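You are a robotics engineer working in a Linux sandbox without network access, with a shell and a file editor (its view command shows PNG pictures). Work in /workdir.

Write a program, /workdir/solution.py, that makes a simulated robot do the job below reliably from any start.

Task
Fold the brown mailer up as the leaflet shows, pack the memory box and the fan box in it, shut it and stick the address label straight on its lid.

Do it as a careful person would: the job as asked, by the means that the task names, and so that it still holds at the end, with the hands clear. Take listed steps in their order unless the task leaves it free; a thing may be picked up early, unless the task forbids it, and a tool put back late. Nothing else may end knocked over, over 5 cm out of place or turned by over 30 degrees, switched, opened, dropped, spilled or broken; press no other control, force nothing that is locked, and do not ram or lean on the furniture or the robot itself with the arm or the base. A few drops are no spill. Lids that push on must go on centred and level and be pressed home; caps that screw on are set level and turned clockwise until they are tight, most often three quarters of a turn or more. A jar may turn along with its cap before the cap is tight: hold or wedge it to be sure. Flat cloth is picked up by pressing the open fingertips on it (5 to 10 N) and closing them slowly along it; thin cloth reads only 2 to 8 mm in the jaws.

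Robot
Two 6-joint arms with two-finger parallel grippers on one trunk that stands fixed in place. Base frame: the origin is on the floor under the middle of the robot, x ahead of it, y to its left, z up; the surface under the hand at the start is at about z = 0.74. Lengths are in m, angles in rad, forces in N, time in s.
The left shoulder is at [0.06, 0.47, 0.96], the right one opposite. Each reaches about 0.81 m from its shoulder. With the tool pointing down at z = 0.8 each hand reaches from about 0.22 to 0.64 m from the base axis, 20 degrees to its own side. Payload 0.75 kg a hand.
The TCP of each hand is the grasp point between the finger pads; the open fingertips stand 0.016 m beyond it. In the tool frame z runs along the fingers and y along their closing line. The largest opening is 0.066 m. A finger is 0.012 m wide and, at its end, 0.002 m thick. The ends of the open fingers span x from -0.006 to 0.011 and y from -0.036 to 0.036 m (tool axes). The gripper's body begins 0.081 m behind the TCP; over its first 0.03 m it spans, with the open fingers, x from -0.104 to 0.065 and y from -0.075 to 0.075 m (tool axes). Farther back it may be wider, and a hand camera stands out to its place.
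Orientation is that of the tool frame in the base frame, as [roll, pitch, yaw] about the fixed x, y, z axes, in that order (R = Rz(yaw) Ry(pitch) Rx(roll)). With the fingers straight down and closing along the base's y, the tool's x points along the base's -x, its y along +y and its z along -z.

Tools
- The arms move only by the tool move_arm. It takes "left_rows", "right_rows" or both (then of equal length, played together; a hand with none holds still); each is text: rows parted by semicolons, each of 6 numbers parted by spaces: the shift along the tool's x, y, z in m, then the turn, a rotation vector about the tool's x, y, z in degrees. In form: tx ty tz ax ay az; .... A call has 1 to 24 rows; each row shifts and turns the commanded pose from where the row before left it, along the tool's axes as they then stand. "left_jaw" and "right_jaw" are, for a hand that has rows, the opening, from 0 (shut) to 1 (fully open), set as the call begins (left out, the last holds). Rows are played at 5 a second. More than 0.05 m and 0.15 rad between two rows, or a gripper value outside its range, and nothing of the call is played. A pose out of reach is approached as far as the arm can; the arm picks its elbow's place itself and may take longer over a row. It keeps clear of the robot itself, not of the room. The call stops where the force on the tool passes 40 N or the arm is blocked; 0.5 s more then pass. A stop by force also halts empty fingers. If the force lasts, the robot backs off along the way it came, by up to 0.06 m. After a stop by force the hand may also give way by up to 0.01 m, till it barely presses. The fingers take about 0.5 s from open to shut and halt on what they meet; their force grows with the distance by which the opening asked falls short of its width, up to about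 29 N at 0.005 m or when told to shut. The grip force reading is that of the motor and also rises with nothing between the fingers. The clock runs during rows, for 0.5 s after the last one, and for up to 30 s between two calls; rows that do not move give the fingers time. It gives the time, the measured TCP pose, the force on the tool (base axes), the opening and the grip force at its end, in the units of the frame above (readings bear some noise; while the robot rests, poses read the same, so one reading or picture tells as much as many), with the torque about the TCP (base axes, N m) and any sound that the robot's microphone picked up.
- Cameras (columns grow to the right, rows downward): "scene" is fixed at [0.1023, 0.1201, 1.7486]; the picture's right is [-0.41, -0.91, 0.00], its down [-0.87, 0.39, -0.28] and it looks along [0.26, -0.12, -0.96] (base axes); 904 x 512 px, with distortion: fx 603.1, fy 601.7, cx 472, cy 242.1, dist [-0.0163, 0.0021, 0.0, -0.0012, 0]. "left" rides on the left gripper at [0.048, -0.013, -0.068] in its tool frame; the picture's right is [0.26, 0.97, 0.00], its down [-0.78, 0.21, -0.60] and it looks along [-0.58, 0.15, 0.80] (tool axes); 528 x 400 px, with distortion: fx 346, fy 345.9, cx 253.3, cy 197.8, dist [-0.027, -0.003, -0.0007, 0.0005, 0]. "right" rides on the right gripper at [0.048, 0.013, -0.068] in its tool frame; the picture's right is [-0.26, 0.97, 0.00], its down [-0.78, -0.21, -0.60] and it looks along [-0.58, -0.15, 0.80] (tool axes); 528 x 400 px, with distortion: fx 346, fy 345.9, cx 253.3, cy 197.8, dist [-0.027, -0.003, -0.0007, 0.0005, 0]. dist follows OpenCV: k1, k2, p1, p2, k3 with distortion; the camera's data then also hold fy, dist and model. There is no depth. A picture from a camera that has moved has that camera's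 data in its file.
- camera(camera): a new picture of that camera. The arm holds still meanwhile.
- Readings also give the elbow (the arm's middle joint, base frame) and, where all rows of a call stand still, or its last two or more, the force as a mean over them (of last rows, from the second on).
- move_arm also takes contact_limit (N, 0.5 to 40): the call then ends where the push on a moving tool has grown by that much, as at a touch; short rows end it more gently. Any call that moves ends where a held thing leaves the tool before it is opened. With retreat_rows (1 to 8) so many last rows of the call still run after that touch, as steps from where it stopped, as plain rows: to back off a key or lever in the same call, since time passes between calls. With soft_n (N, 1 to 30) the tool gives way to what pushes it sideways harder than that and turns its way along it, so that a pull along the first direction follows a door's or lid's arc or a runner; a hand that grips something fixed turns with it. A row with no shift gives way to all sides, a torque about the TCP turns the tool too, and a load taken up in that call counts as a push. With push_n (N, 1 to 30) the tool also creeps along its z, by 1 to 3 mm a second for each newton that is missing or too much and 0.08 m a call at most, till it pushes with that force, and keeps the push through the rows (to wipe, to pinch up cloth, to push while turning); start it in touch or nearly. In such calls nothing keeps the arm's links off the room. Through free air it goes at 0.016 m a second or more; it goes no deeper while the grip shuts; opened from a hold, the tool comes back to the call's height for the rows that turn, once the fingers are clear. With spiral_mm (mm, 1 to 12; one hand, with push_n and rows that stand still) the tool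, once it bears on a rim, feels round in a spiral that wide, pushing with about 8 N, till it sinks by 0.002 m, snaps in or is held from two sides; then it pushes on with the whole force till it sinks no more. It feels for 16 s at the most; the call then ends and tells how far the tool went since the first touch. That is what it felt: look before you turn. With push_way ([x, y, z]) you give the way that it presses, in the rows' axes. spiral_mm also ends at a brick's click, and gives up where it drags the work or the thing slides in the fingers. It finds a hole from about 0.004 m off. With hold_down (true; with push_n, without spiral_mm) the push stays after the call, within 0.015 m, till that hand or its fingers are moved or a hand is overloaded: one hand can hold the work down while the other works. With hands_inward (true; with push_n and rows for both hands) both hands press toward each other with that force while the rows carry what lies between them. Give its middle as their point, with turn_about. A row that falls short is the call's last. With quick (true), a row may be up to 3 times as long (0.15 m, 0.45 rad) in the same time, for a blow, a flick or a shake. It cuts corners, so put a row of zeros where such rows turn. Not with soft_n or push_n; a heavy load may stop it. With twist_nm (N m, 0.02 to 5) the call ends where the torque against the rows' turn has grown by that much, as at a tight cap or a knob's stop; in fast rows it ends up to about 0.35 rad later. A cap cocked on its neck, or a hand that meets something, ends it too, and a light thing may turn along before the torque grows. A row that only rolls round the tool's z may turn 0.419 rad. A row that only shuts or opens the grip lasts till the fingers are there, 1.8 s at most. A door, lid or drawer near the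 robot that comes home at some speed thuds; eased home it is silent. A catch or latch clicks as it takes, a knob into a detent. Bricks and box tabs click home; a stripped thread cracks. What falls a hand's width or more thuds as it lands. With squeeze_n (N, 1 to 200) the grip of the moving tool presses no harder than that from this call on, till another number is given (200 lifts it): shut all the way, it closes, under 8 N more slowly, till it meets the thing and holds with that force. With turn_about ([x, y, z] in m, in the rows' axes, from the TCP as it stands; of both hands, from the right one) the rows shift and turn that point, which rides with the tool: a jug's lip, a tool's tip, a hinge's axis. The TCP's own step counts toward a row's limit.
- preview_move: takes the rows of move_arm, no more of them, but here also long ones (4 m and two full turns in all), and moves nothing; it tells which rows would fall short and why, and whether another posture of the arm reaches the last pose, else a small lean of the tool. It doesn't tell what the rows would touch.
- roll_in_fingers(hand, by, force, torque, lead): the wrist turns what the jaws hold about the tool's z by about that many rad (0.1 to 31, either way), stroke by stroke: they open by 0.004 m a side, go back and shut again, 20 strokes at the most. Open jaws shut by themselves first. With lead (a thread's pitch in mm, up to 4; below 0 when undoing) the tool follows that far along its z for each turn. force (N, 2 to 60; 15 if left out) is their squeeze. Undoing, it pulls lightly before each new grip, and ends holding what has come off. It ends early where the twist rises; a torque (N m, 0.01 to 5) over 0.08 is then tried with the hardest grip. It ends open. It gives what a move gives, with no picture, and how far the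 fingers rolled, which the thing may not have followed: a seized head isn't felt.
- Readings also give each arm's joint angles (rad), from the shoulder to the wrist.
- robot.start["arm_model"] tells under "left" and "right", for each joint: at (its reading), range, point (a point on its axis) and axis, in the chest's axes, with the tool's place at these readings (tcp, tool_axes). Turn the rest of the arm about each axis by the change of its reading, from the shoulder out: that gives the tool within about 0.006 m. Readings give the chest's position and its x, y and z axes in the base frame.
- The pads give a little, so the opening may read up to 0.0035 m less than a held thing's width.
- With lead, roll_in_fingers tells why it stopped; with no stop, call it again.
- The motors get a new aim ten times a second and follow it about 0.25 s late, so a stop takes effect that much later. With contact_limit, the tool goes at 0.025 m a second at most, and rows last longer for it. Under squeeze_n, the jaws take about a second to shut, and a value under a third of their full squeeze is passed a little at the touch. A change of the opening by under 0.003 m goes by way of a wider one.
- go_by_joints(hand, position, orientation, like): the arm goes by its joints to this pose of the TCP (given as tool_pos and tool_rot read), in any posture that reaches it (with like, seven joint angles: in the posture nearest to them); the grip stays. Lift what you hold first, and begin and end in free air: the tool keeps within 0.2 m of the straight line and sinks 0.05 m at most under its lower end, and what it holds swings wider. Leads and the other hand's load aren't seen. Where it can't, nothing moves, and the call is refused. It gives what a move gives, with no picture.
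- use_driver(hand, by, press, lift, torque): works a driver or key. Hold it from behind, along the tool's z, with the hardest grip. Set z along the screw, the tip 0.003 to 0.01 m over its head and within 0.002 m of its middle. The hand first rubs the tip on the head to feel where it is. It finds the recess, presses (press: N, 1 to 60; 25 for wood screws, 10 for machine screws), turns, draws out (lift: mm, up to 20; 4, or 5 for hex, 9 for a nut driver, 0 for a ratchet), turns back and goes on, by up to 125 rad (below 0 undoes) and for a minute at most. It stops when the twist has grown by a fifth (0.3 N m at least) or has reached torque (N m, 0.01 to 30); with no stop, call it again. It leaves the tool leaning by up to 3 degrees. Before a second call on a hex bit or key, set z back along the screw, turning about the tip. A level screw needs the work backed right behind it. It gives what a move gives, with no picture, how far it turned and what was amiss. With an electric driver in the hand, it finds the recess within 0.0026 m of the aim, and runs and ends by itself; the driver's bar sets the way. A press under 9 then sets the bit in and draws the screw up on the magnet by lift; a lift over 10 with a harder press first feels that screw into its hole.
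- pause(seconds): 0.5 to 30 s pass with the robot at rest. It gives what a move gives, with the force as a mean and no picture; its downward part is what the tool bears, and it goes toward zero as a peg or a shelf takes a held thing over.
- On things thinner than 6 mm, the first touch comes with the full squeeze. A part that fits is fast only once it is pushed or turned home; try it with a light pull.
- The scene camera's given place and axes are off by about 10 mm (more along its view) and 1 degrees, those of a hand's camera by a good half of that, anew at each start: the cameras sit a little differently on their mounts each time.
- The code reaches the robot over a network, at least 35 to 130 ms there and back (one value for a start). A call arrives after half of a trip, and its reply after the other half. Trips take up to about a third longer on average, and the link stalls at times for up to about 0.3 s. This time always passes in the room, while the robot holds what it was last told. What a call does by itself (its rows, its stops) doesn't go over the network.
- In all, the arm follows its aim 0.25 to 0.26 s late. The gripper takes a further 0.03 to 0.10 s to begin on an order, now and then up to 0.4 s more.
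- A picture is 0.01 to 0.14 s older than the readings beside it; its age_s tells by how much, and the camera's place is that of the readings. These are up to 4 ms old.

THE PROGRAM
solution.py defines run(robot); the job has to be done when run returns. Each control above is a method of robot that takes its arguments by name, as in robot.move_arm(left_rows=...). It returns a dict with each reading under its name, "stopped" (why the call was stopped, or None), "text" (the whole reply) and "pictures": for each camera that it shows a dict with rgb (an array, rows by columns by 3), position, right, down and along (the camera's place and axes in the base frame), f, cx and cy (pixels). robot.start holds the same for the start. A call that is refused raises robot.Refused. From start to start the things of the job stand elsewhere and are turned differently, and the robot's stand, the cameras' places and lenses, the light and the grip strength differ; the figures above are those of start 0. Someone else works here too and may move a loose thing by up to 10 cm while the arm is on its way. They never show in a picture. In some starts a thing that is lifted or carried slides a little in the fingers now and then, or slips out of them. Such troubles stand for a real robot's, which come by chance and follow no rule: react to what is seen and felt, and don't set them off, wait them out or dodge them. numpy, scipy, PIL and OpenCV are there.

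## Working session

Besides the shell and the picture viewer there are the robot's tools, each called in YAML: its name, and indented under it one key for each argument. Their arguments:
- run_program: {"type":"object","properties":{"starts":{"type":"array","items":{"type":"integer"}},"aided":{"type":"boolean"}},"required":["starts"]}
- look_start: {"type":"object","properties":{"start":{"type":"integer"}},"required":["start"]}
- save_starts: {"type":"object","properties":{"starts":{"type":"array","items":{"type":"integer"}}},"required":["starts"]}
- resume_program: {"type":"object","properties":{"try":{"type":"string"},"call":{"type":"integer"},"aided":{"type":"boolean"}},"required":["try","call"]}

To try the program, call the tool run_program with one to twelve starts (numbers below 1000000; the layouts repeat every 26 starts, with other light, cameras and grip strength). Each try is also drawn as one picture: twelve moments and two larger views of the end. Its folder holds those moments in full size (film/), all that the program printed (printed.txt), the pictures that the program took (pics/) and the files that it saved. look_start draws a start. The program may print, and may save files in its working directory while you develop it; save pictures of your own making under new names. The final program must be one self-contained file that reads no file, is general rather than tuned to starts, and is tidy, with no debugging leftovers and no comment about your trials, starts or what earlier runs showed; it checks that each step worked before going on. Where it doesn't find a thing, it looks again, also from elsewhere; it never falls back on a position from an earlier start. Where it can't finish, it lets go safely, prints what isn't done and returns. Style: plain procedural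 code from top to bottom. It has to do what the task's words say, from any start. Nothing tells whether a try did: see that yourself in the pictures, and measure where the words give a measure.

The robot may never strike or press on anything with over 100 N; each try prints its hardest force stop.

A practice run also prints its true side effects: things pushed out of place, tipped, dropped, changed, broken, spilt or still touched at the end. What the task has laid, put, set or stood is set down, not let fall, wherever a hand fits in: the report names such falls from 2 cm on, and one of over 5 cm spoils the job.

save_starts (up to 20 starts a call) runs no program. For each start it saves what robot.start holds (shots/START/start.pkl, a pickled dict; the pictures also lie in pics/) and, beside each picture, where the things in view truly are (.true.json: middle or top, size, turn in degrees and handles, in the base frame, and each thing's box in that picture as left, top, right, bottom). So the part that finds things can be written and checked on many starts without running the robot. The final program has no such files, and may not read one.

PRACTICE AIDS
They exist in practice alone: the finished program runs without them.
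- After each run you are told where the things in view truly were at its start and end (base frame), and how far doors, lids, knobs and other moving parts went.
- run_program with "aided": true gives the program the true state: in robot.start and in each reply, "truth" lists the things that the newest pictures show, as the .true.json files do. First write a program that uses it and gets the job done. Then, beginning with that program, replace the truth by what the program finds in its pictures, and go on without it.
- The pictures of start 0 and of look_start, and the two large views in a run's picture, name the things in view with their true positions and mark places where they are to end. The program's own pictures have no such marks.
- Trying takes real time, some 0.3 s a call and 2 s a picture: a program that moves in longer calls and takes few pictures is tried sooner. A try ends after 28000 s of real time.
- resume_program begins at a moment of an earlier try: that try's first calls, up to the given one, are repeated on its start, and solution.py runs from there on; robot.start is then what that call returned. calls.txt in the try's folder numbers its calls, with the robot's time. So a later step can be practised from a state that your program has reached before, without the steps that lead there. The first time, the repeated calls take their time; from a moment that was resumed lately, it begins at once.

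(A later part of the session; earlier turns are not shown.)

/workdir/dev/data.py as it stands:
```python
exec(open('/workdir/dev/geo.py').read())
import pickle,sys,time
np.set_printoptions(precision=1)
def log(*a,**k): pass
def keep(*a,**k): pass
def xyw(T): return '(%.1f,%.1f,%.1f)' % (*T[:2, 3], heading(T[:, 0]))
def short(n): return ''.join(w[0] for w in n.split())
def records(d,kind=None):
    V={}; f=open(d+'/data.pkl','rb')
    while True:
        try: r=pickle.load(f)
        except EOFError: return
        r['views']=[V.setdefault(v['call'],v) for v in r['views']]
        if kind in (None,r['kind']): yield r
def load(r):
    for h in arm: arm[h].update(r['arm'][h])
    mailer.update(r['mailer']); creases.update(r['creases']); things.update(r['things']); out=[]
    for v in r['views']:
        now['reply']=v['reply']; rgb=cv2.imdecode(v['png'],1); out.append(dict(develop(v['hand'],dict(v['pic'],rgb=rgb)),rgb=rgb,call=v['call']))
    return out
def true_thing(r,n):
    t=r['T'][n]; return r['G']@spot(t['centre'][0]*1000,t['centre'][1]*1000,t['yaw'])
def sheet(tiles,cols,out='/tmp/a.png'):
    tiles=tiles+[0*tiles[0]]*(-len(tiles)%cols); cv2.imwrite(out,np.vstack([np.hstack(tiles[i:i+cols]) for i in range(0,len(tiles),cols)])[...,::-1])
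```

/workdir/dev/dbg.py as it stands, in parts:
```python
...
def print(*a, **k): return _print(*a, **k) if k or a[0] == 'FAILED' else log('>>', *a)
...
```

```bash
cd /workdir/runs && for d in 059* 065* 066* 067_start8[258]; do echo "== $d"; grep -E " (upright|top|forked|pinched|drawn) l|click" $d/log.txt | grep -v "tips z" | sed -E 's/ (f|b|lfe|lbe|rfe|rbe)=[-0-9]+//g; s/^ +#[0-9]+ //; s/ +!! [0-9]+ //' | cut -c1-90 | awk '{printf "%s | ", $0} /click/ {print ""}' | cut -c1-520; echo; done
```

```text
== 059_start43
upright l(99,-2,106)e(-3,-2,2)F(4,-4,-1)w36.8 M(0,1,-0)t2 ro=90 rt=14 ri=10 | top l(80,-2,68)e(2,-2,2)F(1,-2,7)w37.3 rt=95 | forked l(75,-2,21)e(-2,-2,0)F(-0,-1,4)w37.8 ri=55 | pinched l(88,-1,22)e(-2,-1,-1)F(-2,-1,-3)w8.1 rt=69 ri=111 | {'heard': 'click, click'} | 
drawn l(88,-2,13)e(-2,-2,-0)F(-2,-3,17)w9.1 rt=80 ri=100 | 

== 065_start52
upright l(-101,1,87)e(2,1,1)F(-4,4,-1)w37.2 lo=90 lt=18 li=39 | top l(-96,2,65)e(0,2,1)F(1,1,6)w37.7 lo=86 lt=76 li=51 | forked l(-76,2,22)e(1,2,1)F(-1,2,4)w38.1 lo=90 lt=98 | pinched l(-91,1,23)e(-1,1,-0)F(2,-6,2)w7.6 lt=69 li=111 | {'heard': 'click, click'} | 
drawn l(-91,1,14)e(-1,1,1)F(0,2,15)w9.1 lt=80 li=100 | upright l(98,-0,106)e(-4,-0,2)F(4,-6,-2)w37.4 ro=90 rt=15 ri=12 | top l(78,-1,68)e(-0,-1,2)F(0,-2,5)w38.1 li=85 rt=90 | forked l(75,-0,22)e(-2,-0,1)F(-0,-2,5)w38.5 lt=95 rt=97 ri=53 | pinched l(88,0,22)e(-2,0,-1)F(-1,1,-2)w8.0 M(-3,-0,0)t0 rt=68 ri=112 | {'heard': 'click, click'} | 
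drawn l(89,-1,13)e(-1,-1,-0)F(-0,-2,16)w9.2 M(-3,-0,0)t0 rt=81 ri=100 | 

== 065_start55
upright l(-99,1,87)e(4,1,2)F(-4,4,0)w37.7 lo=90 lt=22 li=36 | top l(-98,1,65)e(-1,1,3)F(1,1,10)w38.4 lo=86 lt=75 li=55 | forked l(-76,-0,22)e(1,-0,1)F(-0,2,4)w38.2 lo=89 lt=97 | pinched l(-90,-1,23)e(0,-1,-0)F(3,-4,2)w8.5 lt=70 li=110 | {'heard': 'click, click'} | 
drawn l(-90,-1,19)e(-0,-1,6)F(2,-2,24)w8.6 lt=81 li=99 | upright l(100,-2,105)e(-1,-2,1)F(5,-6,-1)w37.7 ro=90 rt=17 ri=12 | top l(80,-1,66)e(2,-1,1)F(1,-0,5)w37.7 rt=96 | forked l(76,-2,22)e(-1,-2,1)F(-0,-2,5)w38.4 ri=51 | pinched l(90,-1,22)e(0,-1,-1)F(-3,-3,-1)w8.0 rt=68 ri=112 | {'heard': 'click, click'} | 
drawn l(90,-1,12)e(0,-1,-1)F(-1,1,16)w9.3 rt=81 ri=99 | 

== 065_start59
upright l(-101,1,89)e(3,1,3)F(-3,2,-1)w37.7 lo=90 lt=14 li=33 | top l(-97,2,68)e(-1,2,4)F(1,0,7)w38.0 lt=31 li=98 | forked l(-76,1,23)e(1,1,2)F(-0,2,4)w38.0 lt=25 li=125 | pinched l(-90,-1,23)e(0,-1,-0)F(3,-5,1)w7.9 lt=58 li=121 | drawn l(-90,-0,16)e(0,-0,3)F(2,-0,17)w9.1 | pinched l(-89,-4,22)e(1,-4,-2)F(2,-0,-0)w8.2 M(1,-1,0)t2 ro=-5 ri=4 | drawn l(-89,-7,8)e(3,-7,-5)F(1,2,9)w8.3 ro=-0 ri=0 | upright l(-92,-2,77)e(7,-2,-0)F(-1,0,-4)w37.9 lo=63 lt=35 li=75 | top l(-94,2,72)e(10,2,14)F(9,-17,32)w39.0 lt=25 li=91 | 

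== 065_start62

== 065_start64

== 065_start68

== 065_start73
upright l(-100,1,87)e(4,1,2)F(-4,2,0)w37.4 lo=90 lt=17 li=35 | top l(-97,1,67)e(-1,1,3)F(1,1,7)w37.9 lo=86 lt=71 li=55 | forked l(-76,-1,22)e(1,-1,1)F(0,1,4)w38.0 lt=88 li=62 | pinched l(-89,-2,23)e(1,-2,-0)F(3,-5,2)w8.0 lo=90 lt=69 li=111 | drawn l(-90,-1,14)e(0,-1,1)F(2,2,16)w9.1 lt=77 li=104 | pinched l(-90,-4,25)e(-0,-4,1)F(1,-3,1)w8.2 | {'heard': 'click, click'} | 
drawn l(-91,-2,17)e(1,-2,4)F(3,-3,22)w8.5 lt=80 li=100 | upright l(99,-1,105)e(-2,-1,1)F(4,-8,-0)w37.6 M(0,0,-0)t2 ro=90 rt=14 ri=11 | top l(80,-2,68)e(2,-2,2)F(-1,-2,5)w38.3 li=86 rt=94 | forked l(76,-1,22)e(-1,-1,1)F(-0,-1,4)w38.0 ri=55 | pinched l(88,0,22)e(-2,0,-1)F(-3,-0,-3)w8.0 rt=68 ri=112 | {'heard': 'click, click'} | 
drawn l(88,-0,12)e(-2,-0,-1)F(-2,-1,15)w8.9 rt=81 ri=100 | 

== 065_start76
upright l(-101,3,87)e(2,3,2)F(-4,4,2)w37.2 lo=90 lt=18 li=34 | top l(-98,3,65)e(-1,3,2)F(2,-1,9)w37.9 lo=87 lt=80 li=52 | forked l(-76,2,21)e(1,2,0)F(-0,1,4)w37.9 lt=94 li=58 | pinched l(-89,1,22)e(1,1,-1)F(3,-5,2)w8.0 lt=68 li=112 | {'heard': 'click, click'} | 
drawn l(-90,2,15)e(0,2,2)F(3,2,17)w9.4 lt=81 li=99 | upright l(97,-2,104)e(-3,-2,1)F(5,-7,0)w37.4 M(0,1,-0)t2 ro=90 rt=16 ri=12 | top l(80,-3,66)e(1,-3,2)F(-0,-1,7)w37.8 rt=96 | forked l(75,-3,22)e(-2,-3,1)F(-1,-2,5)w38.0 ri=55 | pinched l(86,-2,22)e(-4,-2,-1)F(-3,-2,-3)w8.1 M(-3,2,-0)t0 rt=69 ri=111 | {'heard': 'click, click'} | 
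drawn l(86,-2,13)e(-4,-2,-0)F(-3,-1,18)w9.0 M(-3,2,-0)t0 rt=82 ri=99 | 

== 066_start59
upright l(-98,1,87)e(6,1,1)F(-2,4,-3)w37.7 lo=88 li=25 | top l(-96,2,67)e(-0,2,2)F(1,-0,7)w38.1 lo=85 lt=74 li=46 | forked l(-76,2,22)e(1,2,1)F(-1,1,4)w38.1 lo=89 lt=88 li=63 | pinched l(-89,1,23)e(1,1,-0)F(3,-4,0)w8.4 lt=69 li=111 | drawn l(-90,2,15)e(0,2,2)F(1,2,16)w9.1 lt=80 li=101 | pinched l(-90,1,25)e(-0,1,1)F(1,-1,0)w8.3 | {'heard': 'click, click'} | 
drawn l(-90,2,19)e(2,2,6)F(3,-5,24)w8.6 | 

== 067_start82
upright l(-98,-1,87)e(7,-1,-0)F(-2,2,-4)w37.8 lo=90 li=26 | top l(-96,1,67)e(-1,1,2)F(1,-1,7)w38.0 lo=86 lt=71 li=46 | forked l(-76,2,22)e(1,2,1)F(1,2,5)w38.1 lo=90 lt=89 li=60 | pinched l(-91,1,23)e(-1,1,0)F(1,-4,2)w8.2 lt=71 li=109 | {'heard': 'click, click'} | 
drawn l(-91,2,19)e(0,2,6)F(2,-4,28)w9.2 lt=81 li=99 | upright l(99,-1,106)e(-3,-1,2)F(5,-7,-1)w37.6 M(1,1,-1)t2 ro=90 rt=14 ri=11 | top l(81,-2,68)e(3,-2,2)F(2,-1,5)w37.5 rt=92 | forked l(76,-1,22)e(-1,-1,1)F(-0,-1,3)w38.0 li=86 ri=56 | pinched l(88,0,22)e(-2,0,-1)F(-2,-3,-3)w8.3 M(-3,2,-1)t0 rt=69 ri=111 | {'heard': 'click, click'} | 
drawn l(89,0,17)e(-2,0,4)F(-1,0,23)w8.7 M(-2,2,-1)t0 rt=82 ri=99 | 

== 067_start85
upright l(-97,1,87)e(8,1,1)F(-1,3,-3)w38.1 lo=90 li=20 | top l(-95,2,66)e(1,2,2)F(1,-0,7)w38.0 lo=86 lt=79 li=38 | forked l(-77,2,22)e(-0,2,1)F(-1,2,4)w37.7 lo=90 lt=89 li=61 | pinched l(-91,1,23)e(-1,1,0)F(1,-5,4)w8.2 lt=70 li=110 | {'heard': 'click, click'} | 
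drawn l(-92,2,17)e(-1,2,4)F(1,-4,23)w9.1 lt=81 li=99 | upright l(96,-1,106)e(-4,-1,2)F(4,-0,-2)w37.6 M(-0,0,-0)t2 ro=90 rt=18 ri=12 | top l(78,-1,67)e(-0,-1,2)F(1,-2,4)w38.1 rt=95 | forked l(75,-1,22)e(-2,-1,1)F(-1,-2,5)w38.4 ri=51 | pinched l(88,-1,23)e(-2,-1,0)F(-1,-2,-3)w8.8 M(-3,0,-0)t0 rt=71 ri=110 | {'heard': 'click, click'} | 
drawn l(88,-1,21)e(-3,-1,8)F(-2,7,32)w8.7 M(-3,0,-0)t0 rt=81 ri=99 | 

== 067_start88
upright l(-96,0,86)e(7,0,1)F(-2,3,-3)w37.8 lo=90 lt=34 li=27 | top l(-95,1,65)e(2,1,2)F(2,-1,9)w38.3 lt=78 li=53 | forked l(-75,1,21)e(2,1,0)F(1,1,5)w38.1 lt=86 li=66 | pinched l(-88,1,22)e(2,1,-1)F(2,-2,2)w8.0 lt=68 li=112 | {'heard': 'click, click'} | 
drawn l(-89,2,18)e(2,2,5)F(3,-5,23)w9.2 lt=80 li=100 | upright l(97,-1,107)e(-3,-1,4)F(5,-5,0)w37.4 M(-0,0,0)t2 ro=90 rt=14 ri=11 | top l(79,-1,68)e(1,-1,3)F(0,-2,6)w37.5 rt=95 | forked l(76,-0,23)e(-1,-0,2)F(-1,-1,4)w38.1 li=85 ri=56 | pinched l(86,1,23)e(-4,1,-0)F(-2,-1,-2)w8.2 M(-4,1,0)t0 rt=69 ri=111 | {'heard': 'click, click'} | 
drawn l(86,-0,17)e(-5,-0,4)F(-3,4,22)w9.5 M(-4,1,0)t0 rt=81 ri=99 | 
```

```bash
cd /workdir/runs && f() { grep -v "^  File\|^    \|^Traceback" | cut -c1-200; }; echo == 79; sed -n '/MARK make_room/,$p' 067_start79/log.txt | f | head -42; echo == 80; sed -n '/MARK find_mailer/,$p' 067_start80/log.txt | f; grep table 067_start80/log.txt; echo == 85; sed -n '/MARK fold_right_side/,$p' 067_start85/log.txt | f | head -30
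```

```text
== 79
MARK make_room 94 clock 171 cpu 10 pics 24
#107 look 0.93 1.2s moved (-1.9,0.7,1.1) err (-0.1,-0.2,0.5)t0 f=1/0 
  #113 slid tips z -0.6 5.9 l(-35,-89,3)e(0,-5,-0)F(-3,-7,4)w66.0
  #115 pressed tips z -0.8 2.1 l(-38,-87,1)e(-3,3,-1)F(1,-7,24)w65.6 M(-0,5,-0)t0
  #116 pinched tips z -0.8 2.1 l(-38,-87,1)e(-3,3,-1)F(0,-7,26)w65.0 M(-0,5,-0)t0
  #117 raised l(-38,-72,29)e(-3,2,-1)F(-5,-9,20)w65.0 M(-0,5,-0)t0 f=54
#126 look 0.92 1.2s moved (0.4,5.8,-0.6) err (0.2,-0.8,-0.1)t0 f=27/27 
  #129 caught l(-35,-77,45)e(0,-0,1)F(-1,-2,-4)w1.9 M(1,-1,0)t2 f=61
  #132 crease l(-34,-15,30)e(1,0,6)F(-2,-12,14)w3.2 M(2,9,-0)t1 f=142 lfe=-6 rfe=-6
#143 look 0.92 0.8s moved (1.0,1.2,-0.1) err (-0.1,-0.4,0.4)t0 f=86/85 
MARK fold_front 144 clock 282 cpu 15 pics 30
  #151 slid tips z 6.8 -0.2 l(-197,-0,3)e(2,2,0)F(0,7,-4)w65.5 M(6,1,1)t0 f=85
  #153 pressed tips z 2.4 -0.6 l(-194,0,1)e(5,0,-0)F(-6,2,18)w65.9 M(7,1,1)t0
  #154 pinched tips z 2.1 -0.6 l(-196,0,1)e(3,0,-0)F(-7,1,20)w63.4 M(7,1,1)t0
  #155 raised l(-177,-0,29)e(8,-0,-1)F(0,-3,18)w63.1 M(13,5,2)t0 li=52
#165 look 0.90 1.3s moved (12.1,4.8,1.5) err (0.0,0.3,-0.1)t0 b=-0/-0 li=24/26 
  #169 caught l(-192,-13,39)e(-1,2,-0)F(-4,4,-6)w2.0 M(-3,1,-1)t1 lo=4 lt=6 li=44
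  #171 pitched l(-191,76,84)e(0,1,1)F(2,-11,3)w2.1 M(-1,47,-1)t76 b=70 l=5 lo=1
  #179 held r(204,-4,6)e(0,1,-1)F(-5,3,17)w66.0 b=32 l=0 lo=5
#187 look 0.84 1.2s moved (-0.6,-0.3,-0.8) err (-0.1,0.1,-0.3)t0 b=31/31 li=27/27 
  #191 back l(-49,18,41)e(1,9,5)F(-0,4,10)w0.0 r(206,-1,6)e(2,0,-1)F(-4,3,20)w66.0 M(1,5,-2)t0 b=142 lbe=-10 lo=0 lt=1 li=27 rbe=-10
#202 look 0.75 0.4s moved (0.3,-0.9,0.3) err (-0.8,0.2,-0.1)t0 b=86/84 li=27 rbe=-18/-6 BAD
MARK fold_back 203 clock 416 cpu 20 pics 36
  #206 left back ear l(-59,32,20)e(-3,2,1)F(-3,5,-5)w0.2 M(1,-0,0)t2 b=77 lbe=146 rbe=-6
#215 look 0.85 1.2s moved (0.6,-0.0,-0.2) err (-0.2,0.2,-0.2)t0 b=78/77 lbe=90/87 rbe=-18/-6 
#229 look 0.83 0.4s moved (2.5,-1.4,0.3) err (0.4,-0.2,0.0)t0 lfe=-6/-8 rbe=-18/-6 BAD
NOT ALLOWED right [306.4  79.    4.3] [  63.5   44.6   92.4 -188.9    0.3  192.3]
>> Trying again: the right arm does not reach
#243 look 0.84 1.2s moved (-1.0,0.1,0.0) err (-0.5,-0.1,0.1)t0 lfe=-7 rbe=-18/-6 BAD
NOT ALLOWED right [306.4  79.    4.3] [  63.5   44.6   92.4 -188.9    0.3  192.3]
>> Trying again: the right arm does not reach
#251 look 0.84 1.2s moved (0.5,0.0,-0.0) err (-0.1,-0.1,0.0)t0 lfe=-7 rbe=-18/-6 
NOT ALLOWED right [306.4  79.    4.3] [  63.5   44.6   92.4 -188.9    0.3  192.3]
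>> Trying again: the right arm does not reach
#259 look 0.85 0.8s moved (0.8,-0.0,-0.1) err (0.7,-0.1,-0.1)t0 lfe=-8 rbe=-18/-6 BAD
NOT ALLOWED right [306.4  79.    4.3] [  63.5   44.6   92.4 -188.9    0.3  192.3]
>> Trying again: the right arm does not reach
#267 look 0.84 1.2s moved (-0.9,-0.3,0.1) err (-0.2,-0.4,0.0)t0 lfe=1 rbe=-18/-6 BAD
NOT ALLOWED right [306.4  79.    4.3] [  63.5   44.6   92.4 -188.9    0.3  192.3]
>> Trying again: the right arm does not reach
NOT ALLOWED left [377.6 435.3 415.2] [ -3.7   7.9  62.   20.5 126.1 -59.1]
NOT ALLOWED left [377.6 435.3 415.2] [ -3.7   7.9  62.   20.5 126.1 -59.1]
== 80
MARK find_mailer 81 clock 133 cpu 7 pics 21
  #90 seen memory box 0.64 (498.0,181.3,59.5) err (-3.0,1.0,0.5) z8 t0
  #90 seen fan box 0.86 (465.5,36.9,28.0) err (0.3,0.5,-0.0) z11 t0
  #90 seen feeder 0.92 (420.0,-123.0,-90.5) err (-1.7,0.5,-0.5) z75 t0
  #90 seen leaflet 0.18 (567.0,-38.0,-90.0) err (2.3,-77.5,-0.0) z133 t0
  #100 seen leaflet 0.22 (643.7,34.0,-88.5) err (-69.6,-0.7,1.5) z133 t0
  #113 seen leaflet 0.22 (587.9,-164.0,-91.5) err (128.3,-56.6,-1.5) z133 t0
<run_path>.Failed: not found: leaflet

table 0.48 (595.0,220.0,0.0)
== 85
MARK fold_right_side 414 clock 882 cpu 36 pics 59
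right wing ease 25 -130
  #418 right wing bent l(99,33,140)e(0,1,-0)F(-0,9,-0)w1.7 rw=63
  #425 right wing l(32,56,129)e(-5,-1,1)F(0,-3,-2)w18.1 l=5 rw=164
#434 look 0.85 1.3s moved (-0.3,0.7,0.6) err (-1.1,-0.4,0.8)t0 rw=77 
  #438 right wing l(35,57,130)e(-2,-2,2)F(1,-5,1)w20.1 l=2 rw=161
#448 look 0.80 1.3s moved (-0.2,3.5,0.3) err (-1.0,2.2,0.1)t0 rw=76 
  #452 right wing l(34,55,131)e(-3,-2,3)F(1,-2,-2)w20.1
#461 look 0.73 0.9s moved (0.1,-5.0,0.0) err (-0.9,-2.8,0.2)t0 b=82/85 rw=78 
  #464 right wing l(34,60,131)e(-3,-2,3)F(0,-3,-2)w18.0 M(1,3,-0)t0
#474 look 0.78 1.1s moved (0.3,2.7,0.4) err (-0.6,-0.1,0.5)t0 rw=79 
  #478 right wing l(33,59,131)e(-4,-1,3)F(1,-3,0)w20.2
#488 look 0.82 1.2s moved (-0.6,0.8,-0.3) err (-0.9,-0.3,0.2)t0 rw=79 
  #492 right wing l(34,57,132)e(-3,-2,4)F(1,-2,-3)w17.6
#502 look 0.77 1.2s moved (-0.2,-0.4,0.6) err (-1.1,-0.7,-0.1)t0 rw=78 
  #506 right wing l(33,58,132)e(-4,-1,4)F(2,-2,-0)w20.3
#516 look 0.74 1.2s moved (0.3,0.2,0.2) err (0.1,-0.2,0.1)t0 rw=79 
  #520 right wing l(34,57,133)e(-3,-2,5)F(2,-4,-1)w19.8
#529 look 0.80 1.2s moved (-0.3,-0.7,-0.1) err (-0.2,-0.8,0.0)t0 rw=79 
  #532 right wing l(34,58,133)e(-3,-2,5)F(2,-5,0)w20.0
#541 look 0.85 1.2s moved (-0.4,1.2,0.1) err (-0.6,0.4,0.1)t0 rw=79 
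  #544 right wing l(33,56,133)e(-4,-2,5)F(1,-3,-3)w19.8
#553 look 0.80 1.2s moved (-0.0,-0.1,0.2) err (-0.3,-0.7,0.3)t0 rw=79 
<run_path>.Failed: it did not work in several tries
```

```bash
cd /workdir/runs && f() { grep -v "^  File\|^    \|^Traceback\|^>>" | cut -c1-170; }; echo == 83; grep -A3 "^table" 067_start83/log.txt | cut -c1-400; sed -n '/MARK make_room/,$p' 067_start83/log.txt | f | head -22; echo == 94; grep -A3 "^table" 067_start94/log.txt | cut -c1-400;  sed -n '/MARK make_room/,$p' 067_start94/log.txt | f | head -60
```

```text
== 83
table 0.49 (470.0,75.0,0.0)
gauge (-2.4,-0.7,0.4) [ 0.  -0.2 -0. ]
[ 1.1  0.8 -1.1 -0.9  0.1 -0.5 -0.2  0.2 -0.1 -0.2  0.4  1.6  0.  -0.  -0.  -0.2 -1.4] [ 1.3  1.1 -1.  -0.3 -0.3 -0.5  0.   0.1 -0.1  0.4 -0.3 -1.8 -0.   0.  -0.6  1.1 -0.4] 1.2433467
MARK find_mailer 77 clock 135 cpu 7 pics 21
MARK make_room 98 clock 164 cpu 10 pics 27
#111 look 0.89 1.2s moved (39.1,-31.8,-5.7) err (-0.1,-0.3,0.3)t0 f=0/0 
  !! 116 {'stopped': 'stopped in row 5 (left hand): the force on the tool passed its limit at 40 N (the readings are from after the '}
#128 look 0.94 1.2s moved (-0.3,-0.1,0.0) err (-0.4,-0.4,0.3)t0 f=0/0 
  !! 134 {'stopped': 'stopped in row 5 (left hand): the force on the tool passed its limit at 40 N (the readings are from after the '}
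#145 look 0.91 0.9s moved (-0.0,-2.8,0.1) err (0.3,-0.2,0.4)t0 f=1/0 
  !! 150 {'stopped': 'stopped in row 5 (left hand): the force on the tool passed its limit at 40 N (the readings are from after the '}
#162 look 0.93 1.2s moved (-2.4,2.1,-0.1) err (-1.0,0.0,0.3)t0 f=-0/0 
  !! 167 {'stopped': 'stopped in row 5 (left hand): the force on the tool passed its limit at 40 N (the readings are from after the '}
NOT ALLOWED right [ 306.4 -359.3  494. ] [ 25.   -6.5  57.9  -1.9 125.6   7.9]
NOT ALLOWED right [ 306.4 -359.3  494. ] [ 25.   -6.5  57.9  -1.9 125.6   7.9]
#178 look 0.93 1.2s moved (-0.3,0.2,-0.1) err (-0.3,0.3,0.2)t0 f=1/0 
  !! 184 {'stopped': 'stopped in row 5 (left hand): the force on the tool passed its limit at 40 N (the readings are from after the '}
NOT ALLOWED right [ 306.2 -359.3  497.7] [ 25.   -6.6  57.1  -1.9 125.7   7.8]
NOT ALLOWED right [ 306.2 -359.3  497.7] [ 25.   -6.6  57.1  -1.9 125.7   7.8]
#195 look 0.94 1.2s moved (-0.3,0.4,-0.0) err (-0.4,-0.2,0.2)t0 f=0/0 
  !! 201 {'stopped': 'stopped in row 4 (left hand): the force on the tool passed its limit at 40 N (the readings are from after the '}
NOT ALLOWED right [ 305.6 -359.7  501.2] [ 25.   -6.8  56.5  -1.9 125.7   7.9]
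NOT ALLOWED right [ 305.6 -359.7  501.2] [ 25.   -6.8  56.5  -1.9 125.7   7.9]
#213 look 0.90 0.8s moved (-0.4,-0.5,0.1) err (-1.0,0.3,0.2)t0 f=0/0 
  !! 218 {'stopped': 'stopped in row 5 (left hand): the force on the tool passed its limit at 41 N (the readings are from after the '}
NOT ALLOWED right [ 305.1 -360.2  504.7] [ 25.   -6.9  55.8  -2.1 125.8   7.9]
== 94
table 0.82 (535.0,165.0,0.0)
gauge (3.5,-0.6,-0.1) [0.2 0.4 0.3]
[-1.8  1.1  3.  -0.5  0.5 -0.3  0.5  0.3 -0.  -1.2 -0.1  1.1 -0.  -0.7  0.   0.4 -2.2] [ 0.5  0.6  0.1 -0.1 -0.4  0.1  0.5  0.2 -0.1 -2.   0.5  0.6  0.   0.7 -0.4 -0.7 -0.7] 1.1425096
MARK find_mailer 79 clock 155 cpu 7 pics 21
MARK make_room 141 clock 250 cpu 13 pics 30
  #148 slid tips z -0.6 4.1 l(-34,-97,2)e(3,-20,-1)F(-3,-21,16)w66.1
  #150 pressed tips z -0.6 2.5 l(-37,-88,1)e(-2,2,-0)F(3,-1,24)w66.1 M(-2,7,-0)t0
  #151 pinched tips z -0.8 2.1 l(-37,-89,1)e(-2,1,-1)F(2,-7,23)w63.4 M(-1,6,-0)t0
  #152 raised l(-37,-73,24)e(-2,2,-6)F(-1,-5,10)w50.2 M(-1,5,-0)t0
#161 look 0.95 1.4s moved (-0.8,7.2,-0.6) err (-0.1,0.3,-0.4)t0 f=-1/0 
  #168 slid tips z -0.4 4.0 l(-36,-96,2)e(-4,-18,-1)F(-9,-22,21)w66.0
  #170 pressed tips z -0.6 2.2 l(-37,-89,1)e(-2,0,-0)F(2,-6,25)w64.9 M(-1,5,0)t0
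  #171 pinched tips z -0.6 2.2 l(-37,-89,1)e(-2,1,-0)F(-0,-8,24)w63.9 M(-1,5,0)t0
  #172 raised l(-37,-73,23)e(-2,1,-7)F(0,-7,11)w49.3 M(-1,5,0)t0
#181 look 0.95 0.8s moved (-0.1,7.5,-0.3) err (0.1,-0.4,0.3)t0 f=-0/0 
  #188 slid tips z -0.3 3.9 l(-37,-95,2)e(-7,-17,-1)F(-11,-21,23)w66.0
  #190 pressed tips z -0.4 2.4 l(-37,-89,1)e(-2,0,-0)F(1,-8,26)w65.7 M(-0,6,-0)t0
  #191 pinched tips z -0.5 2.3 l(-37,-90,1)e(-2,-0,-0)F(1,-8,28)w65.2 M(-0,6,-0)t0
  #192 raised l(-37,-74,23)e(-2,1,-7)F(-2,-7,10)w49.5 M(-0,5,-0)t0
#201 look 0.96 0.8s moved (1.1,8.1,-0.2) err (-0.4,-0.2,0.1)t0 f=0/0 
  #208 slid tips z -0.4 3.6 l(-37,-97,2)e(-5,-19,-2)F(-8,-21,22)w66.2
  #210 pressed tips z -0.5 2.5 l(-37,-88,1)e(-2,2,-0)F(4,-3,24)w66.0 M(-0,7,-0)t0
  #211 pinched tips z -0.7 2.1 l(-37,-89,1)e(-2,1,-1)F(4,-4,24)w63.9 M(-1,5,-0)t0
  #212 raised l(-37,-73,24)e(-2,2,-7)F(-1,-7,10)w50.0 M(-1,5,-0)t0
#221 look 0.95 0.9s moved (0.2,8.3,-0.5) err (0.2,-0.1,-0.4)t0 f=0/0 
  #228 slid tips z -0.6 3.6 l(-37,-96,2)e(-5,-17,-2)F(-9,-20,20)w66.0
  #230 pressed tips z -0.6 2.2 l(-36,-88,1)e(-1,1,-0)F(2,-6,21)w64.8 M(-0,5,0)t0
  #231 pinched tips z -0.6 2.3 l(-36,-89,1)e(-1,1,-0)F(3,-4,24)w63.9 M(1,5,0)t0
  #232 raised l(-36,-73,23)e(-1,2,-7)F(-1,-6,10)w49.1 M(-0,4,0)t0
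#241 look 0.95 1.2s moved (0.8,6.7,-0.4) err (0.7,-0.5,0.2)t0 f=0/0 
  #248 slid tips z -0.6 3.3 l(-38,-96,1)e(-10,-17,-2)F(-13,-22,26)w66.4
  #250 pressed tips z -0.5 2.4 l(-37,-89,1)e(-2,1,-0)F(3,-4,26)w65.8 M(1,7,-0)t0
  #251 pinched tips z -0.6 2.3 l(-37,-89,1)e(-2,1,-0)F(3,-5,26)w64.8 M(0,6,-0)t0
  #252 raised l(-37,-73,24)e(-2,2,-6)F(-2,-7,11)w49.6 M(0,5,-0)t0
#262 look 0.96 1.2s moved (1.2,6.9,-0.2) err (-0.4,-0.4,0.0)t0 f=0/0 
#276 look 0.95 0.8s moved (-3.5,-2.1,-1.1) err (0.3,0.1,-0.1)t0 f=0/0 
  #283 slid tips z -0.5 3.7 l(-36,-97,2)e(-3,-19,-2)F(-5,-20,20)w66.1
  #285 pressed tips z -0.6 2.2 l(-38,-89,1)e(-3,1,-0)F(2,-3,23)w65.0 M(-2,5,-1)t0
  #286 pinched tips z -0.6 2.2 l(-38,-89,1)e(-3,0,-0)F(3,-3,24)w63.9 M(-2,4,0)t0
  #287 raised l(-38,-74,24)e(-3,1,-6)F(-1,-8,10)w49.4 M(-2,4,0)t0
#298 look 0.95 1.2s moved (-1.1,7.4,-0.4) err (0.1,0.3,-0.5)t0 f=1/0 
  #305 slid tips z -0.5 3.4 l(-38,-97,1)e(-8,-19,-2)F(-9,-22,24)w66.1
  #307 pressed tips z -0.5 2.3 l(-37,-89,1)e(-2,0,-0)F(1,-6,24)w65.3 M(1,7,-0)t0
  #308 pinched tips z -0.6 2.3 l(-37,-89,1)e(-2,0,-0)F(2,-6,25)w64.2 M(1,7,-0)t0
  #309 raised l(-37,-74,23)e(-2,1,-7)F(-0,-6,9)w49.0 M(1,6,-0)t0
#318 look 0.95 1.1s moved (0.3,6.6,-0.4) err (-0.6,-0.0,0.1)t0 f=0/0 
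  #325 slid tips z -0.5 2.9 l(-38,-97,1)e(-11,-19,-2)F(-11,-20,23)w66.1
  #327 pressed tips z -0.6 2.3 l(-38,-88,1)e(-3,1,-0)F(4,-2,19)w65.9 M(1,7,-0)t0
  #328 pinched tips z -0.6 2.1 l(-38,-89,1)e(-3,1,-1)F(2,-6,20)w61.0 M(0,4,-0)t0
  #329 raised l(-38,-73,31)e(-3,2,1)F(-2,-9,21)w60.6 M(0,5,-0)t0 f=54
#338 look 0.94 1.2s moved (0.5,5.6,-0.6) err (0.3,0.5,-0.5)t0 f=25/26 
<run_path>.Failed: it did not work in several tries
```

```bash
cd /workdir && sed -n '110,118p' runs/067_start83/calls.txt | cut -c1-260; ls runs/067_start83 runs/067_start83/film | head -40; cat dev/tv.py; cat /tmp/fix.py; python3 dev/tv.py 067_start85:434 067_start85:448; grep -h "pressed tips" runs/06[57]*/log.txt | awk '{print $5,$6}' | tr '\n' ';'
```

```text
110 185.2 s pause
111 185.2 s camera
112 190.9 s move_arm
113 192.3 s move_arm
114 193.6 s move_arm
115 194.3 s move_arm
116 195.8 s move_arm
117 196.8 s move_arm
118 198.8 s move_arm
runs/067_start83:
calls.txt
data.pkl
film
film.png
log.txt
pics
printed.txt
solution.py
state_find_mailer.pkl
state_find_things.pkl
state_make_room.pkl

runs/067_start83/film:
00_0s.png
01_29s.png
02_52s.png
03_82s.png
04_106s.png
05_129s.png
06_168s.png
07_202s.png
08_253s.png
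09_320s.png
10_384s.png
11_445s.png
# tv.py dir:call ... : draws the tracker's fit
import sys,glob; sys.path.insert(0,'/workdir/dev')
from data import *
tiles=[]
for a in sys.argv[1:]:
    d,c=a.split(':')
    for r in records(glob.glob('/workdir/runs/'+d)[0],'track'):
        if r['calls']!=int(c): continue
        views=load(r); TA=r['TA']; exec(open('/tmp/fix.py').read()); s,P,A=track(views,r['loose'],len(views)>2); print(s)
        for v in views:
            im=cv2.undistort(v['rgb'],v['lens'],np.array([-0.027,-0.003,-0.0007,0.0005,0])); im=np.uint8(im*(.6+.4*v['seen'][...,None]))
            for n in PANELS: cv2.polylines(im,[np.int32(16*project(v,inv(camera(v))@P@panel(A,n),solid(PANELS[n][3],1.5)))],True,(0,255,0) if n in r['loose'] else (0,90,255),1,shift=4)
            tiles.append(im)
sheet(tiles,4 if len(tiles)>4 else 2)
for s_ in SIDE:
    if locked(s_): creases.update({**side_angles(s_,90,93,87),s_+' front ear':90,s_+' back ear':90,'front':86,'back':float(np.clip(creases['back'],85,91))})
if creases['lid']>70: creases.update({'back':91,'lid':92,'left wing':90,'right wing':90})
0.8466819221967964
0.7948084054388134
0.5 3.4;3.3 0.4;-0.5 2.7;2.8 -0.1;-0.8 2.1;2.9 0.1;0.1 3.0;2.9 -0.0;0.3 3.5;3.0 0.2;-0.6 2.1;2.4 -0.7;0.2 2.9;2.1 -0.9;-0.8 2.1;2.4 -0.6;-1.2 1.6;1.5 -1.5;-1.4 1.6;1.9 -0.9;-0.6 2.4;2.3 -0.5;-0.3 3.0;-0.5 2.8;-0.3 3.0;-0.5 2.5;2.6 -0.3;-1.1 1.8;2.0 -1.0;-0.2 2.9;2.8 -0.1;-0.4 2.1;2.3 -0.5;-0.1 2.6;2.5 -0.3;-0.6 2.5;-0.6 2.2;-0.4 2.4;-0.5 2.5;-0.6 2.2;-0.5 2.4;-0.6 2.2;-0.5 2.3;-0.6 2.3;
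```

View /tmp/a.png

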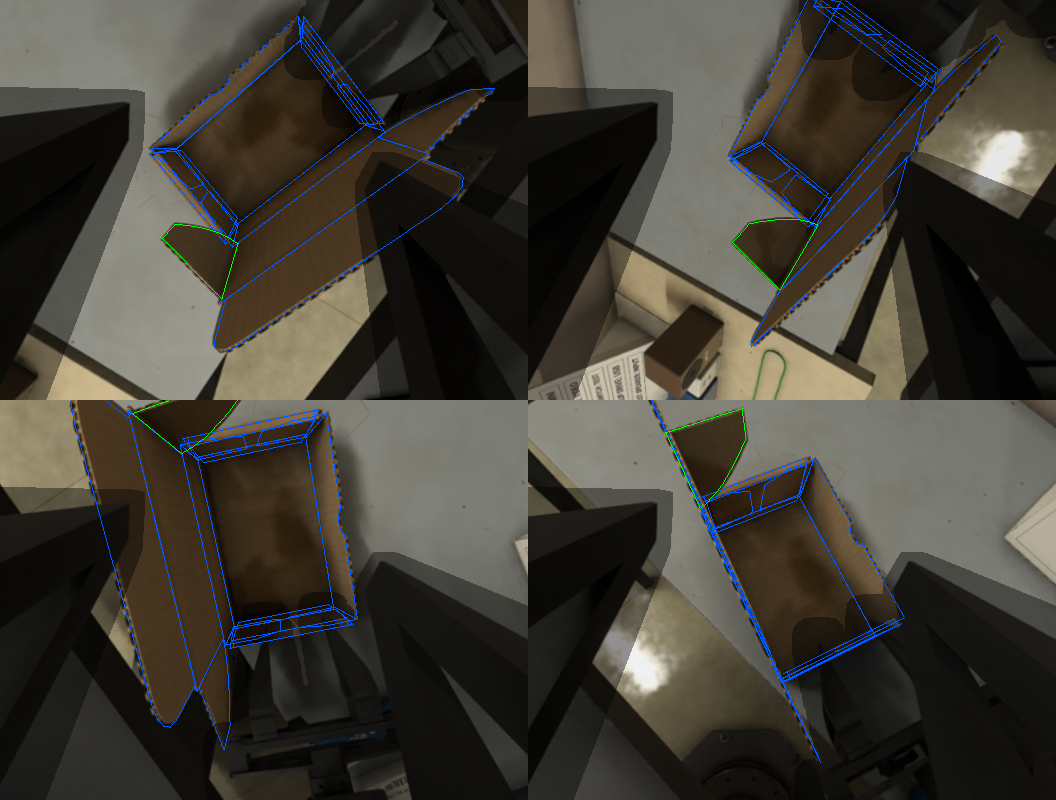

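```bash
cd /workdir && for d in runs/065_start{52,55,73,76} runs/067_start{82,88,85}; do echo == $d; grep -A1 -E "(right|left) wing l" $d/log.txt | head -5 | cut -c1-140; done; grep -E "look" runs/067_start85/log.txt | head -16 | cut -c1-140; cat > /tmp/l.py <<'E'
import json,glob,numpy as np
for s in range(26):
    T={}
    for f in glob.glob(f'/workdir/shots/{s}/**/*.true.json',recursive=True):
        j=json.load(open(f))
        for t in (j if isinstance(j,list) else j.get('things',[])): T[t['name']]=t
    l=T.get('mailer leaflet'); print(s, l and (np.round(np.array(l['centre'][:2])*1000), l['yaw']), end='; ')
E
python3 /tmp/l.py; for d in runs/06[57]*; do echo $d $(grep -h "^table" $d/log.txt) $(grep -h "seen leaflet" $d/log.txt | head -1| cut -c18-80); done
```

```text
== runs/065_start52
  #421 right wing l(35,60,130)e(-2,-1,2)F(2,-2,-4)w19.4 rw=162
#430 look 0.53 0.5s moved (-3.4,-2.1,-0.3) err (-3.4,-2.0,-1.3)t0 lo=97/90 rw=86 BAD
  #433 right wing l(35,58,131)e(-2,-2,3)F(2,-3,-1)w20.2 l=0
#442 look 0.64 0.5s moved (-1.8,-4.1,-0.7) err (-1.8,-4.1,-0.7)t0 b=81/85 l=2/-3 lo=97/90 rw=74 
--
== runs/065_start55
  #397 right wing l(37,57,127)e(0,-1,-1)F(2,-3,-4)w19.9 rw=160
#407 look 0.69 0.5s moved (-0.7,0.5,-0.2) err (-0.3,-0.1,-0.4)t0 lo=97/90 rw=95/95 
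--
  #652 left wing l(-36,57,126)e(1,-1,-2)F(0,-3,3)w20.3 lw=160
#661 look 0.74 0.5s moved (-0.5,1.4,0.4) err (-0.5,1.4,0.4)t0 lw=92 ro=96/90 
== runs/065_start73
  #436 right wing l(41,66,130)e(4,-0,2)F(3,-3,-1)w20.3 rw=158
#446 look 0.80 0.5s moved (-0.3,-2.8,0.0) err (-0.3,-2.8,0.0)t0 l=-5/-9 rw=95 
--
  #571 left wing l(-38,68,130)e(-1,1,1)F(-1,3,2)w20.0 lw=159
#581 look 0.75 0.4s moved (2.0,1.9,-0.4) err (0.4,1.2,0.1)t0 lw=95/95 
== runs/065_start76
  #402 right wing l(37,57,130)e(-0,-3,2)F(1,-2,0)w20.6 M(-0,3,-1)t0 l=4 rw=160
#411 look 0.85 0.4s moved (-0.1,1.8,-0.3) err (0.1,-1.0,0.3)t0 rw=86 
  #414 right wing l(35,56,130)e(-2,-2,2)F(2,-4,-2)w20.0
#424 look 0.78 0.5s moved (0.2,-1.7,0.6) err (-0.7,-3.0,-0.1)t0 rw=88 
  #428 right wing l(37,59,130)e(0,-1,2)F(-1,1,-2)w18.5 M(-0,3,0)t0
== runs/067_start82
  #495 right wing l(39,67,129)e(2,-1,1)F(2,-1,-3)w18.4 rw=161
#504 look 0.72 0.8s moved (0.6,3.1,1.1) err (1.0,3.0,1.4)t0 rw=95 
--
  #647 left wing l(-37,67,127)e(-0,-0,-1)F(-2,-0,2)w20.2 lw=160
#656 look 0.80 0.9s moved (1.4,-0.9,0.2) err (0.4,0.1,-0.1)t0 lw=92/91 
== runs/067_start88
  #454 right wing l(37,61,132)e(-0,-1,3)F(2,-3,-2)w19.7 rw=160
#463 look 0.78 1.3s moved (0.6,0.4,0.4) err (0.9,-0.6,0.3)t0 rw=96/96 
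--
  #597 left wing l(-35,60,130)e(2,-1,1)F(-0,1,3)w20.1 lw=160
#606 look 0.80 1.2s moved (1.9,0.1,-0.1) err (-0.2,0.3,0.5)t0 lw=96/95 
== runs/067_start85
  #425 right wing l(32,56,129)e(-5,-1,1)F(0,-3,-2)w18.1 l=5 rw=164
#434 look 0.85 1.3s moved (-0.3,0.7,0.6) err (-1.1,-0.4,0.8)t0 rw=77 
  #438 right wing l(35,57,130)e(-2,-2,2)F(1,-5,1)w20.1 l=2 rw=161
#448 look 0.80 1.3s moved (-0.2,3.5,0.3) err (-1.0,2.2,0.1)t0 rw=76 
  #452 right wing l(34,55,131)e(-3,-2,3)F(1,-2,-2)w20.1
#130 look 0.95 1.2s moved (1.0,6.1,-0.5) err (-0.4,-0.5,-0.3)t0 f=26/27 
#147 look 0.91 0.4s moved (0.1,1.0,0.7) err (-0.3,-0.2,-0.2)t0 f=86/85 
#169 look 0.95 1.7s moved (9.4,7.7,1.9) err (0.1,-0.3,-0.4)t0 b=0/-0 li=25/26 
#192 look 0.90 1.3s moved (-1.3,2.1,0.2) err (-0.6,-0.1,0.2)t0 b=32/32 li=27 
#209 look 0.78 0.9s moved (0.8,3.4,-0.8) err (-0.8,0.4,-0.5)t0 f=81/81 b=91/90 li=27 
#223 look 0.86 0.8s moved (-0.1,-0.7,-0.1) err (-0.9,-0.3,-0.6)t0 b=78/77 lbe=89/86 
#238 look 0.88 0.8s moved (0.3,0.0,1.3) err (0.0,-0.1,-0.7)t0 f=87/86 lfe=-8/-8 
#259 look 0.88 0.8s moved (1.9,0.2,-0.0) err (-0.3,0.1,0.3)t0 f=80/80 lfe=89 
#282 look 0.89 0.9s moved (0.6,0.0,0.1) err (0.3,0.1,0.4)t0 lo=48 li=31 
#297 look 0.88 1.3s moved (0.3,0.2,0.0) err (0.5,0.3,0.4)t0 lo=49 li=22 
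#314 look 0.83 0.5s moved (-0.7,-0.7,-0.1) err (-0.1,-0.4,0.4)t0 lo=90 li=90 
#331 look 0.79 0.9s moved (-1.4,1.1,0.7) err (-0.7,0.3,-0.2)t0 
#353 look 0.75 0.8s moved (-3.8,0.8,0.1) err (-2.8,-0.4,-0.1)t1 rbe=84/85 
#365 look 0.88 1.2s moved (0.7,-0.2,0.2) err (-1.2,-0.2,0.1)t0 rfe=90/89 
#387 look 0.89 1.3s moved (-0.7,1.4,1.1) err (0.3,-0.3,0.2)t0 ro=43/44 ri=4/1 rw=0/-1 
#413 look 0.77 1.4s moved (-3.4,-0.6,0.1) err (0.1,-0.8,0.2)t0 ro=90 ri=90 rw=1 
0 None; 1 (array([ 603., -158.]), -88.0); 2 None; 3 None; 4 (array([639., -85.]), -90.0); 5 (array([ 572., -164.]), -92.0); 6 (array([ 686., -153.]), -91.0); 7 None; 8 None; 9 None; 10 None; 11 None; 12 None; 13 (array([639., -85.]), -90.0); 14 None; 15 (array([ 570., -139.]), -97.0); 16 None; 17 (array([ 617., -139.]), -96.0); 18 (array([ 566., -133.]), -91.0); 19 None; 20 None; 21 (array([622., -22.]), -88.0); 22 None; 23 None; 24 None; 25 None; runs/065_start52 table 0.75 (490.0,115.0,0.0) t 0.56 (548.5,-137.0,-91.5) err (1.2,1.4,-0.2) z133 t0
runs/065_start55 table 0.65 (530.0,120.0,0.0) t 0.51 (555.0,-143.0,-90.0) err (-0.6,0.5,0.8) z133 t0
runs/065_start59 table 0.87 (540.0,165.0,0.0) t 0.52 (591.9,-83.0,-93.0) err (-0.1,1.1,0.1) z133 t0
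runs/065_start62 table 0.73 (485.0,165.0,-1.0) t 0.43 (519.0,-74.0,-90.0) err (-2.3,2.8,-1.3) z133 t0
runs/065_start64 table 0.60 (485.0,115.0,-1.0) t 0.57 (531.5,-140.0,-87.0) err (0.0,3.3,0.4) z133 t0
runs/065_start68 table 0.87 (535.0,165.0,0.0) t 0.35 (594.0,-86.0,-90.0) err (-3.1,1.1,0.2) z133 t0
runs/065_start73 table 0.68 (480.0,220.0,0.0) t 0.47 (527.3,-23.0,-88.5) err (-3.3,4.2,-0.5) z133 t0
runs/065_start76 table 0.65 (540.0,220.0,0.0) t 0.42 (600.0,-35.0,-90.0) err (-1.8,2.8,0.1) z133 t0
runs/067_start79 table 0.52 (485.0,75.0,1.0) t 0.52 (511.0,-161.1,-87.0) err (2.5,-1.2,0.4) z133 t0
runs/067_start80 table 0.48 (595.0,220.0,0.0) t 0.18 (567.0,-38.0,-90.0) err (2.3,-77.5,-0.0) z133 t0
runs/067_start82 table 0.64 (480.0,170.0,1.0) t 0.54 (540.0,-83.0,-90.0) err (-0.4,-0.3,-0.5) z133 t0
runs/067_start83 table 0.49 (470.0,75.0,0.0) t 0.48 (477.9,-158.0,-91.5) err (0.4,0.1,0.1) z133 t0
runs/067_start84 table 0.64 (530.0,70.0,0.0) t 0.56 (590.8,-152.0,-91.5) err (0.6,3.2,-0.3) z133 t0
runs/067_start85 table 0.84 (540.0,165.0,0.0) t 0.56 (593.8,-83.0,-93.0) err (-0.7,2.2,0.1) z133 t0
runs/067_start86 table 0.64 (490.0,125.0,1.0) t 0.53 (516.5,-122.0,-91.5) err (-1.4,2.2,-0.0) z133 t0
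runs/067_start87 table 0.66 (535.0,165.0,-1.0) t 0.55 (589.6,-74.0,-93.0) err (0.2,5.0,-0.4) z133 t0
runs/067_start88 table 0.72 (485.0,165.0,-1.0) t 0.41 (518.2,-77.0,-88.5) err (0.3,2.7,0.3) z133 t0
runs/067_start89 table 0.81 (480.0,220.0,0.0) t 0.53 (530.6,-35.0,-88.5) err (-1.4,3.5,0.5) z133 t0
runs/067_start90 table 0.57 (485.0,115.0,-1.0) t 0.48 (531.2,-140.0,-88.5) err (0.7,3.2,-1.1) z133 t0
runs/067_start94 table 0.82 (535.0,165.0,0.0) t 0.49 (594.0,-89.0,-90.0) err (0.2,1.5,0.1) z133 t0
```

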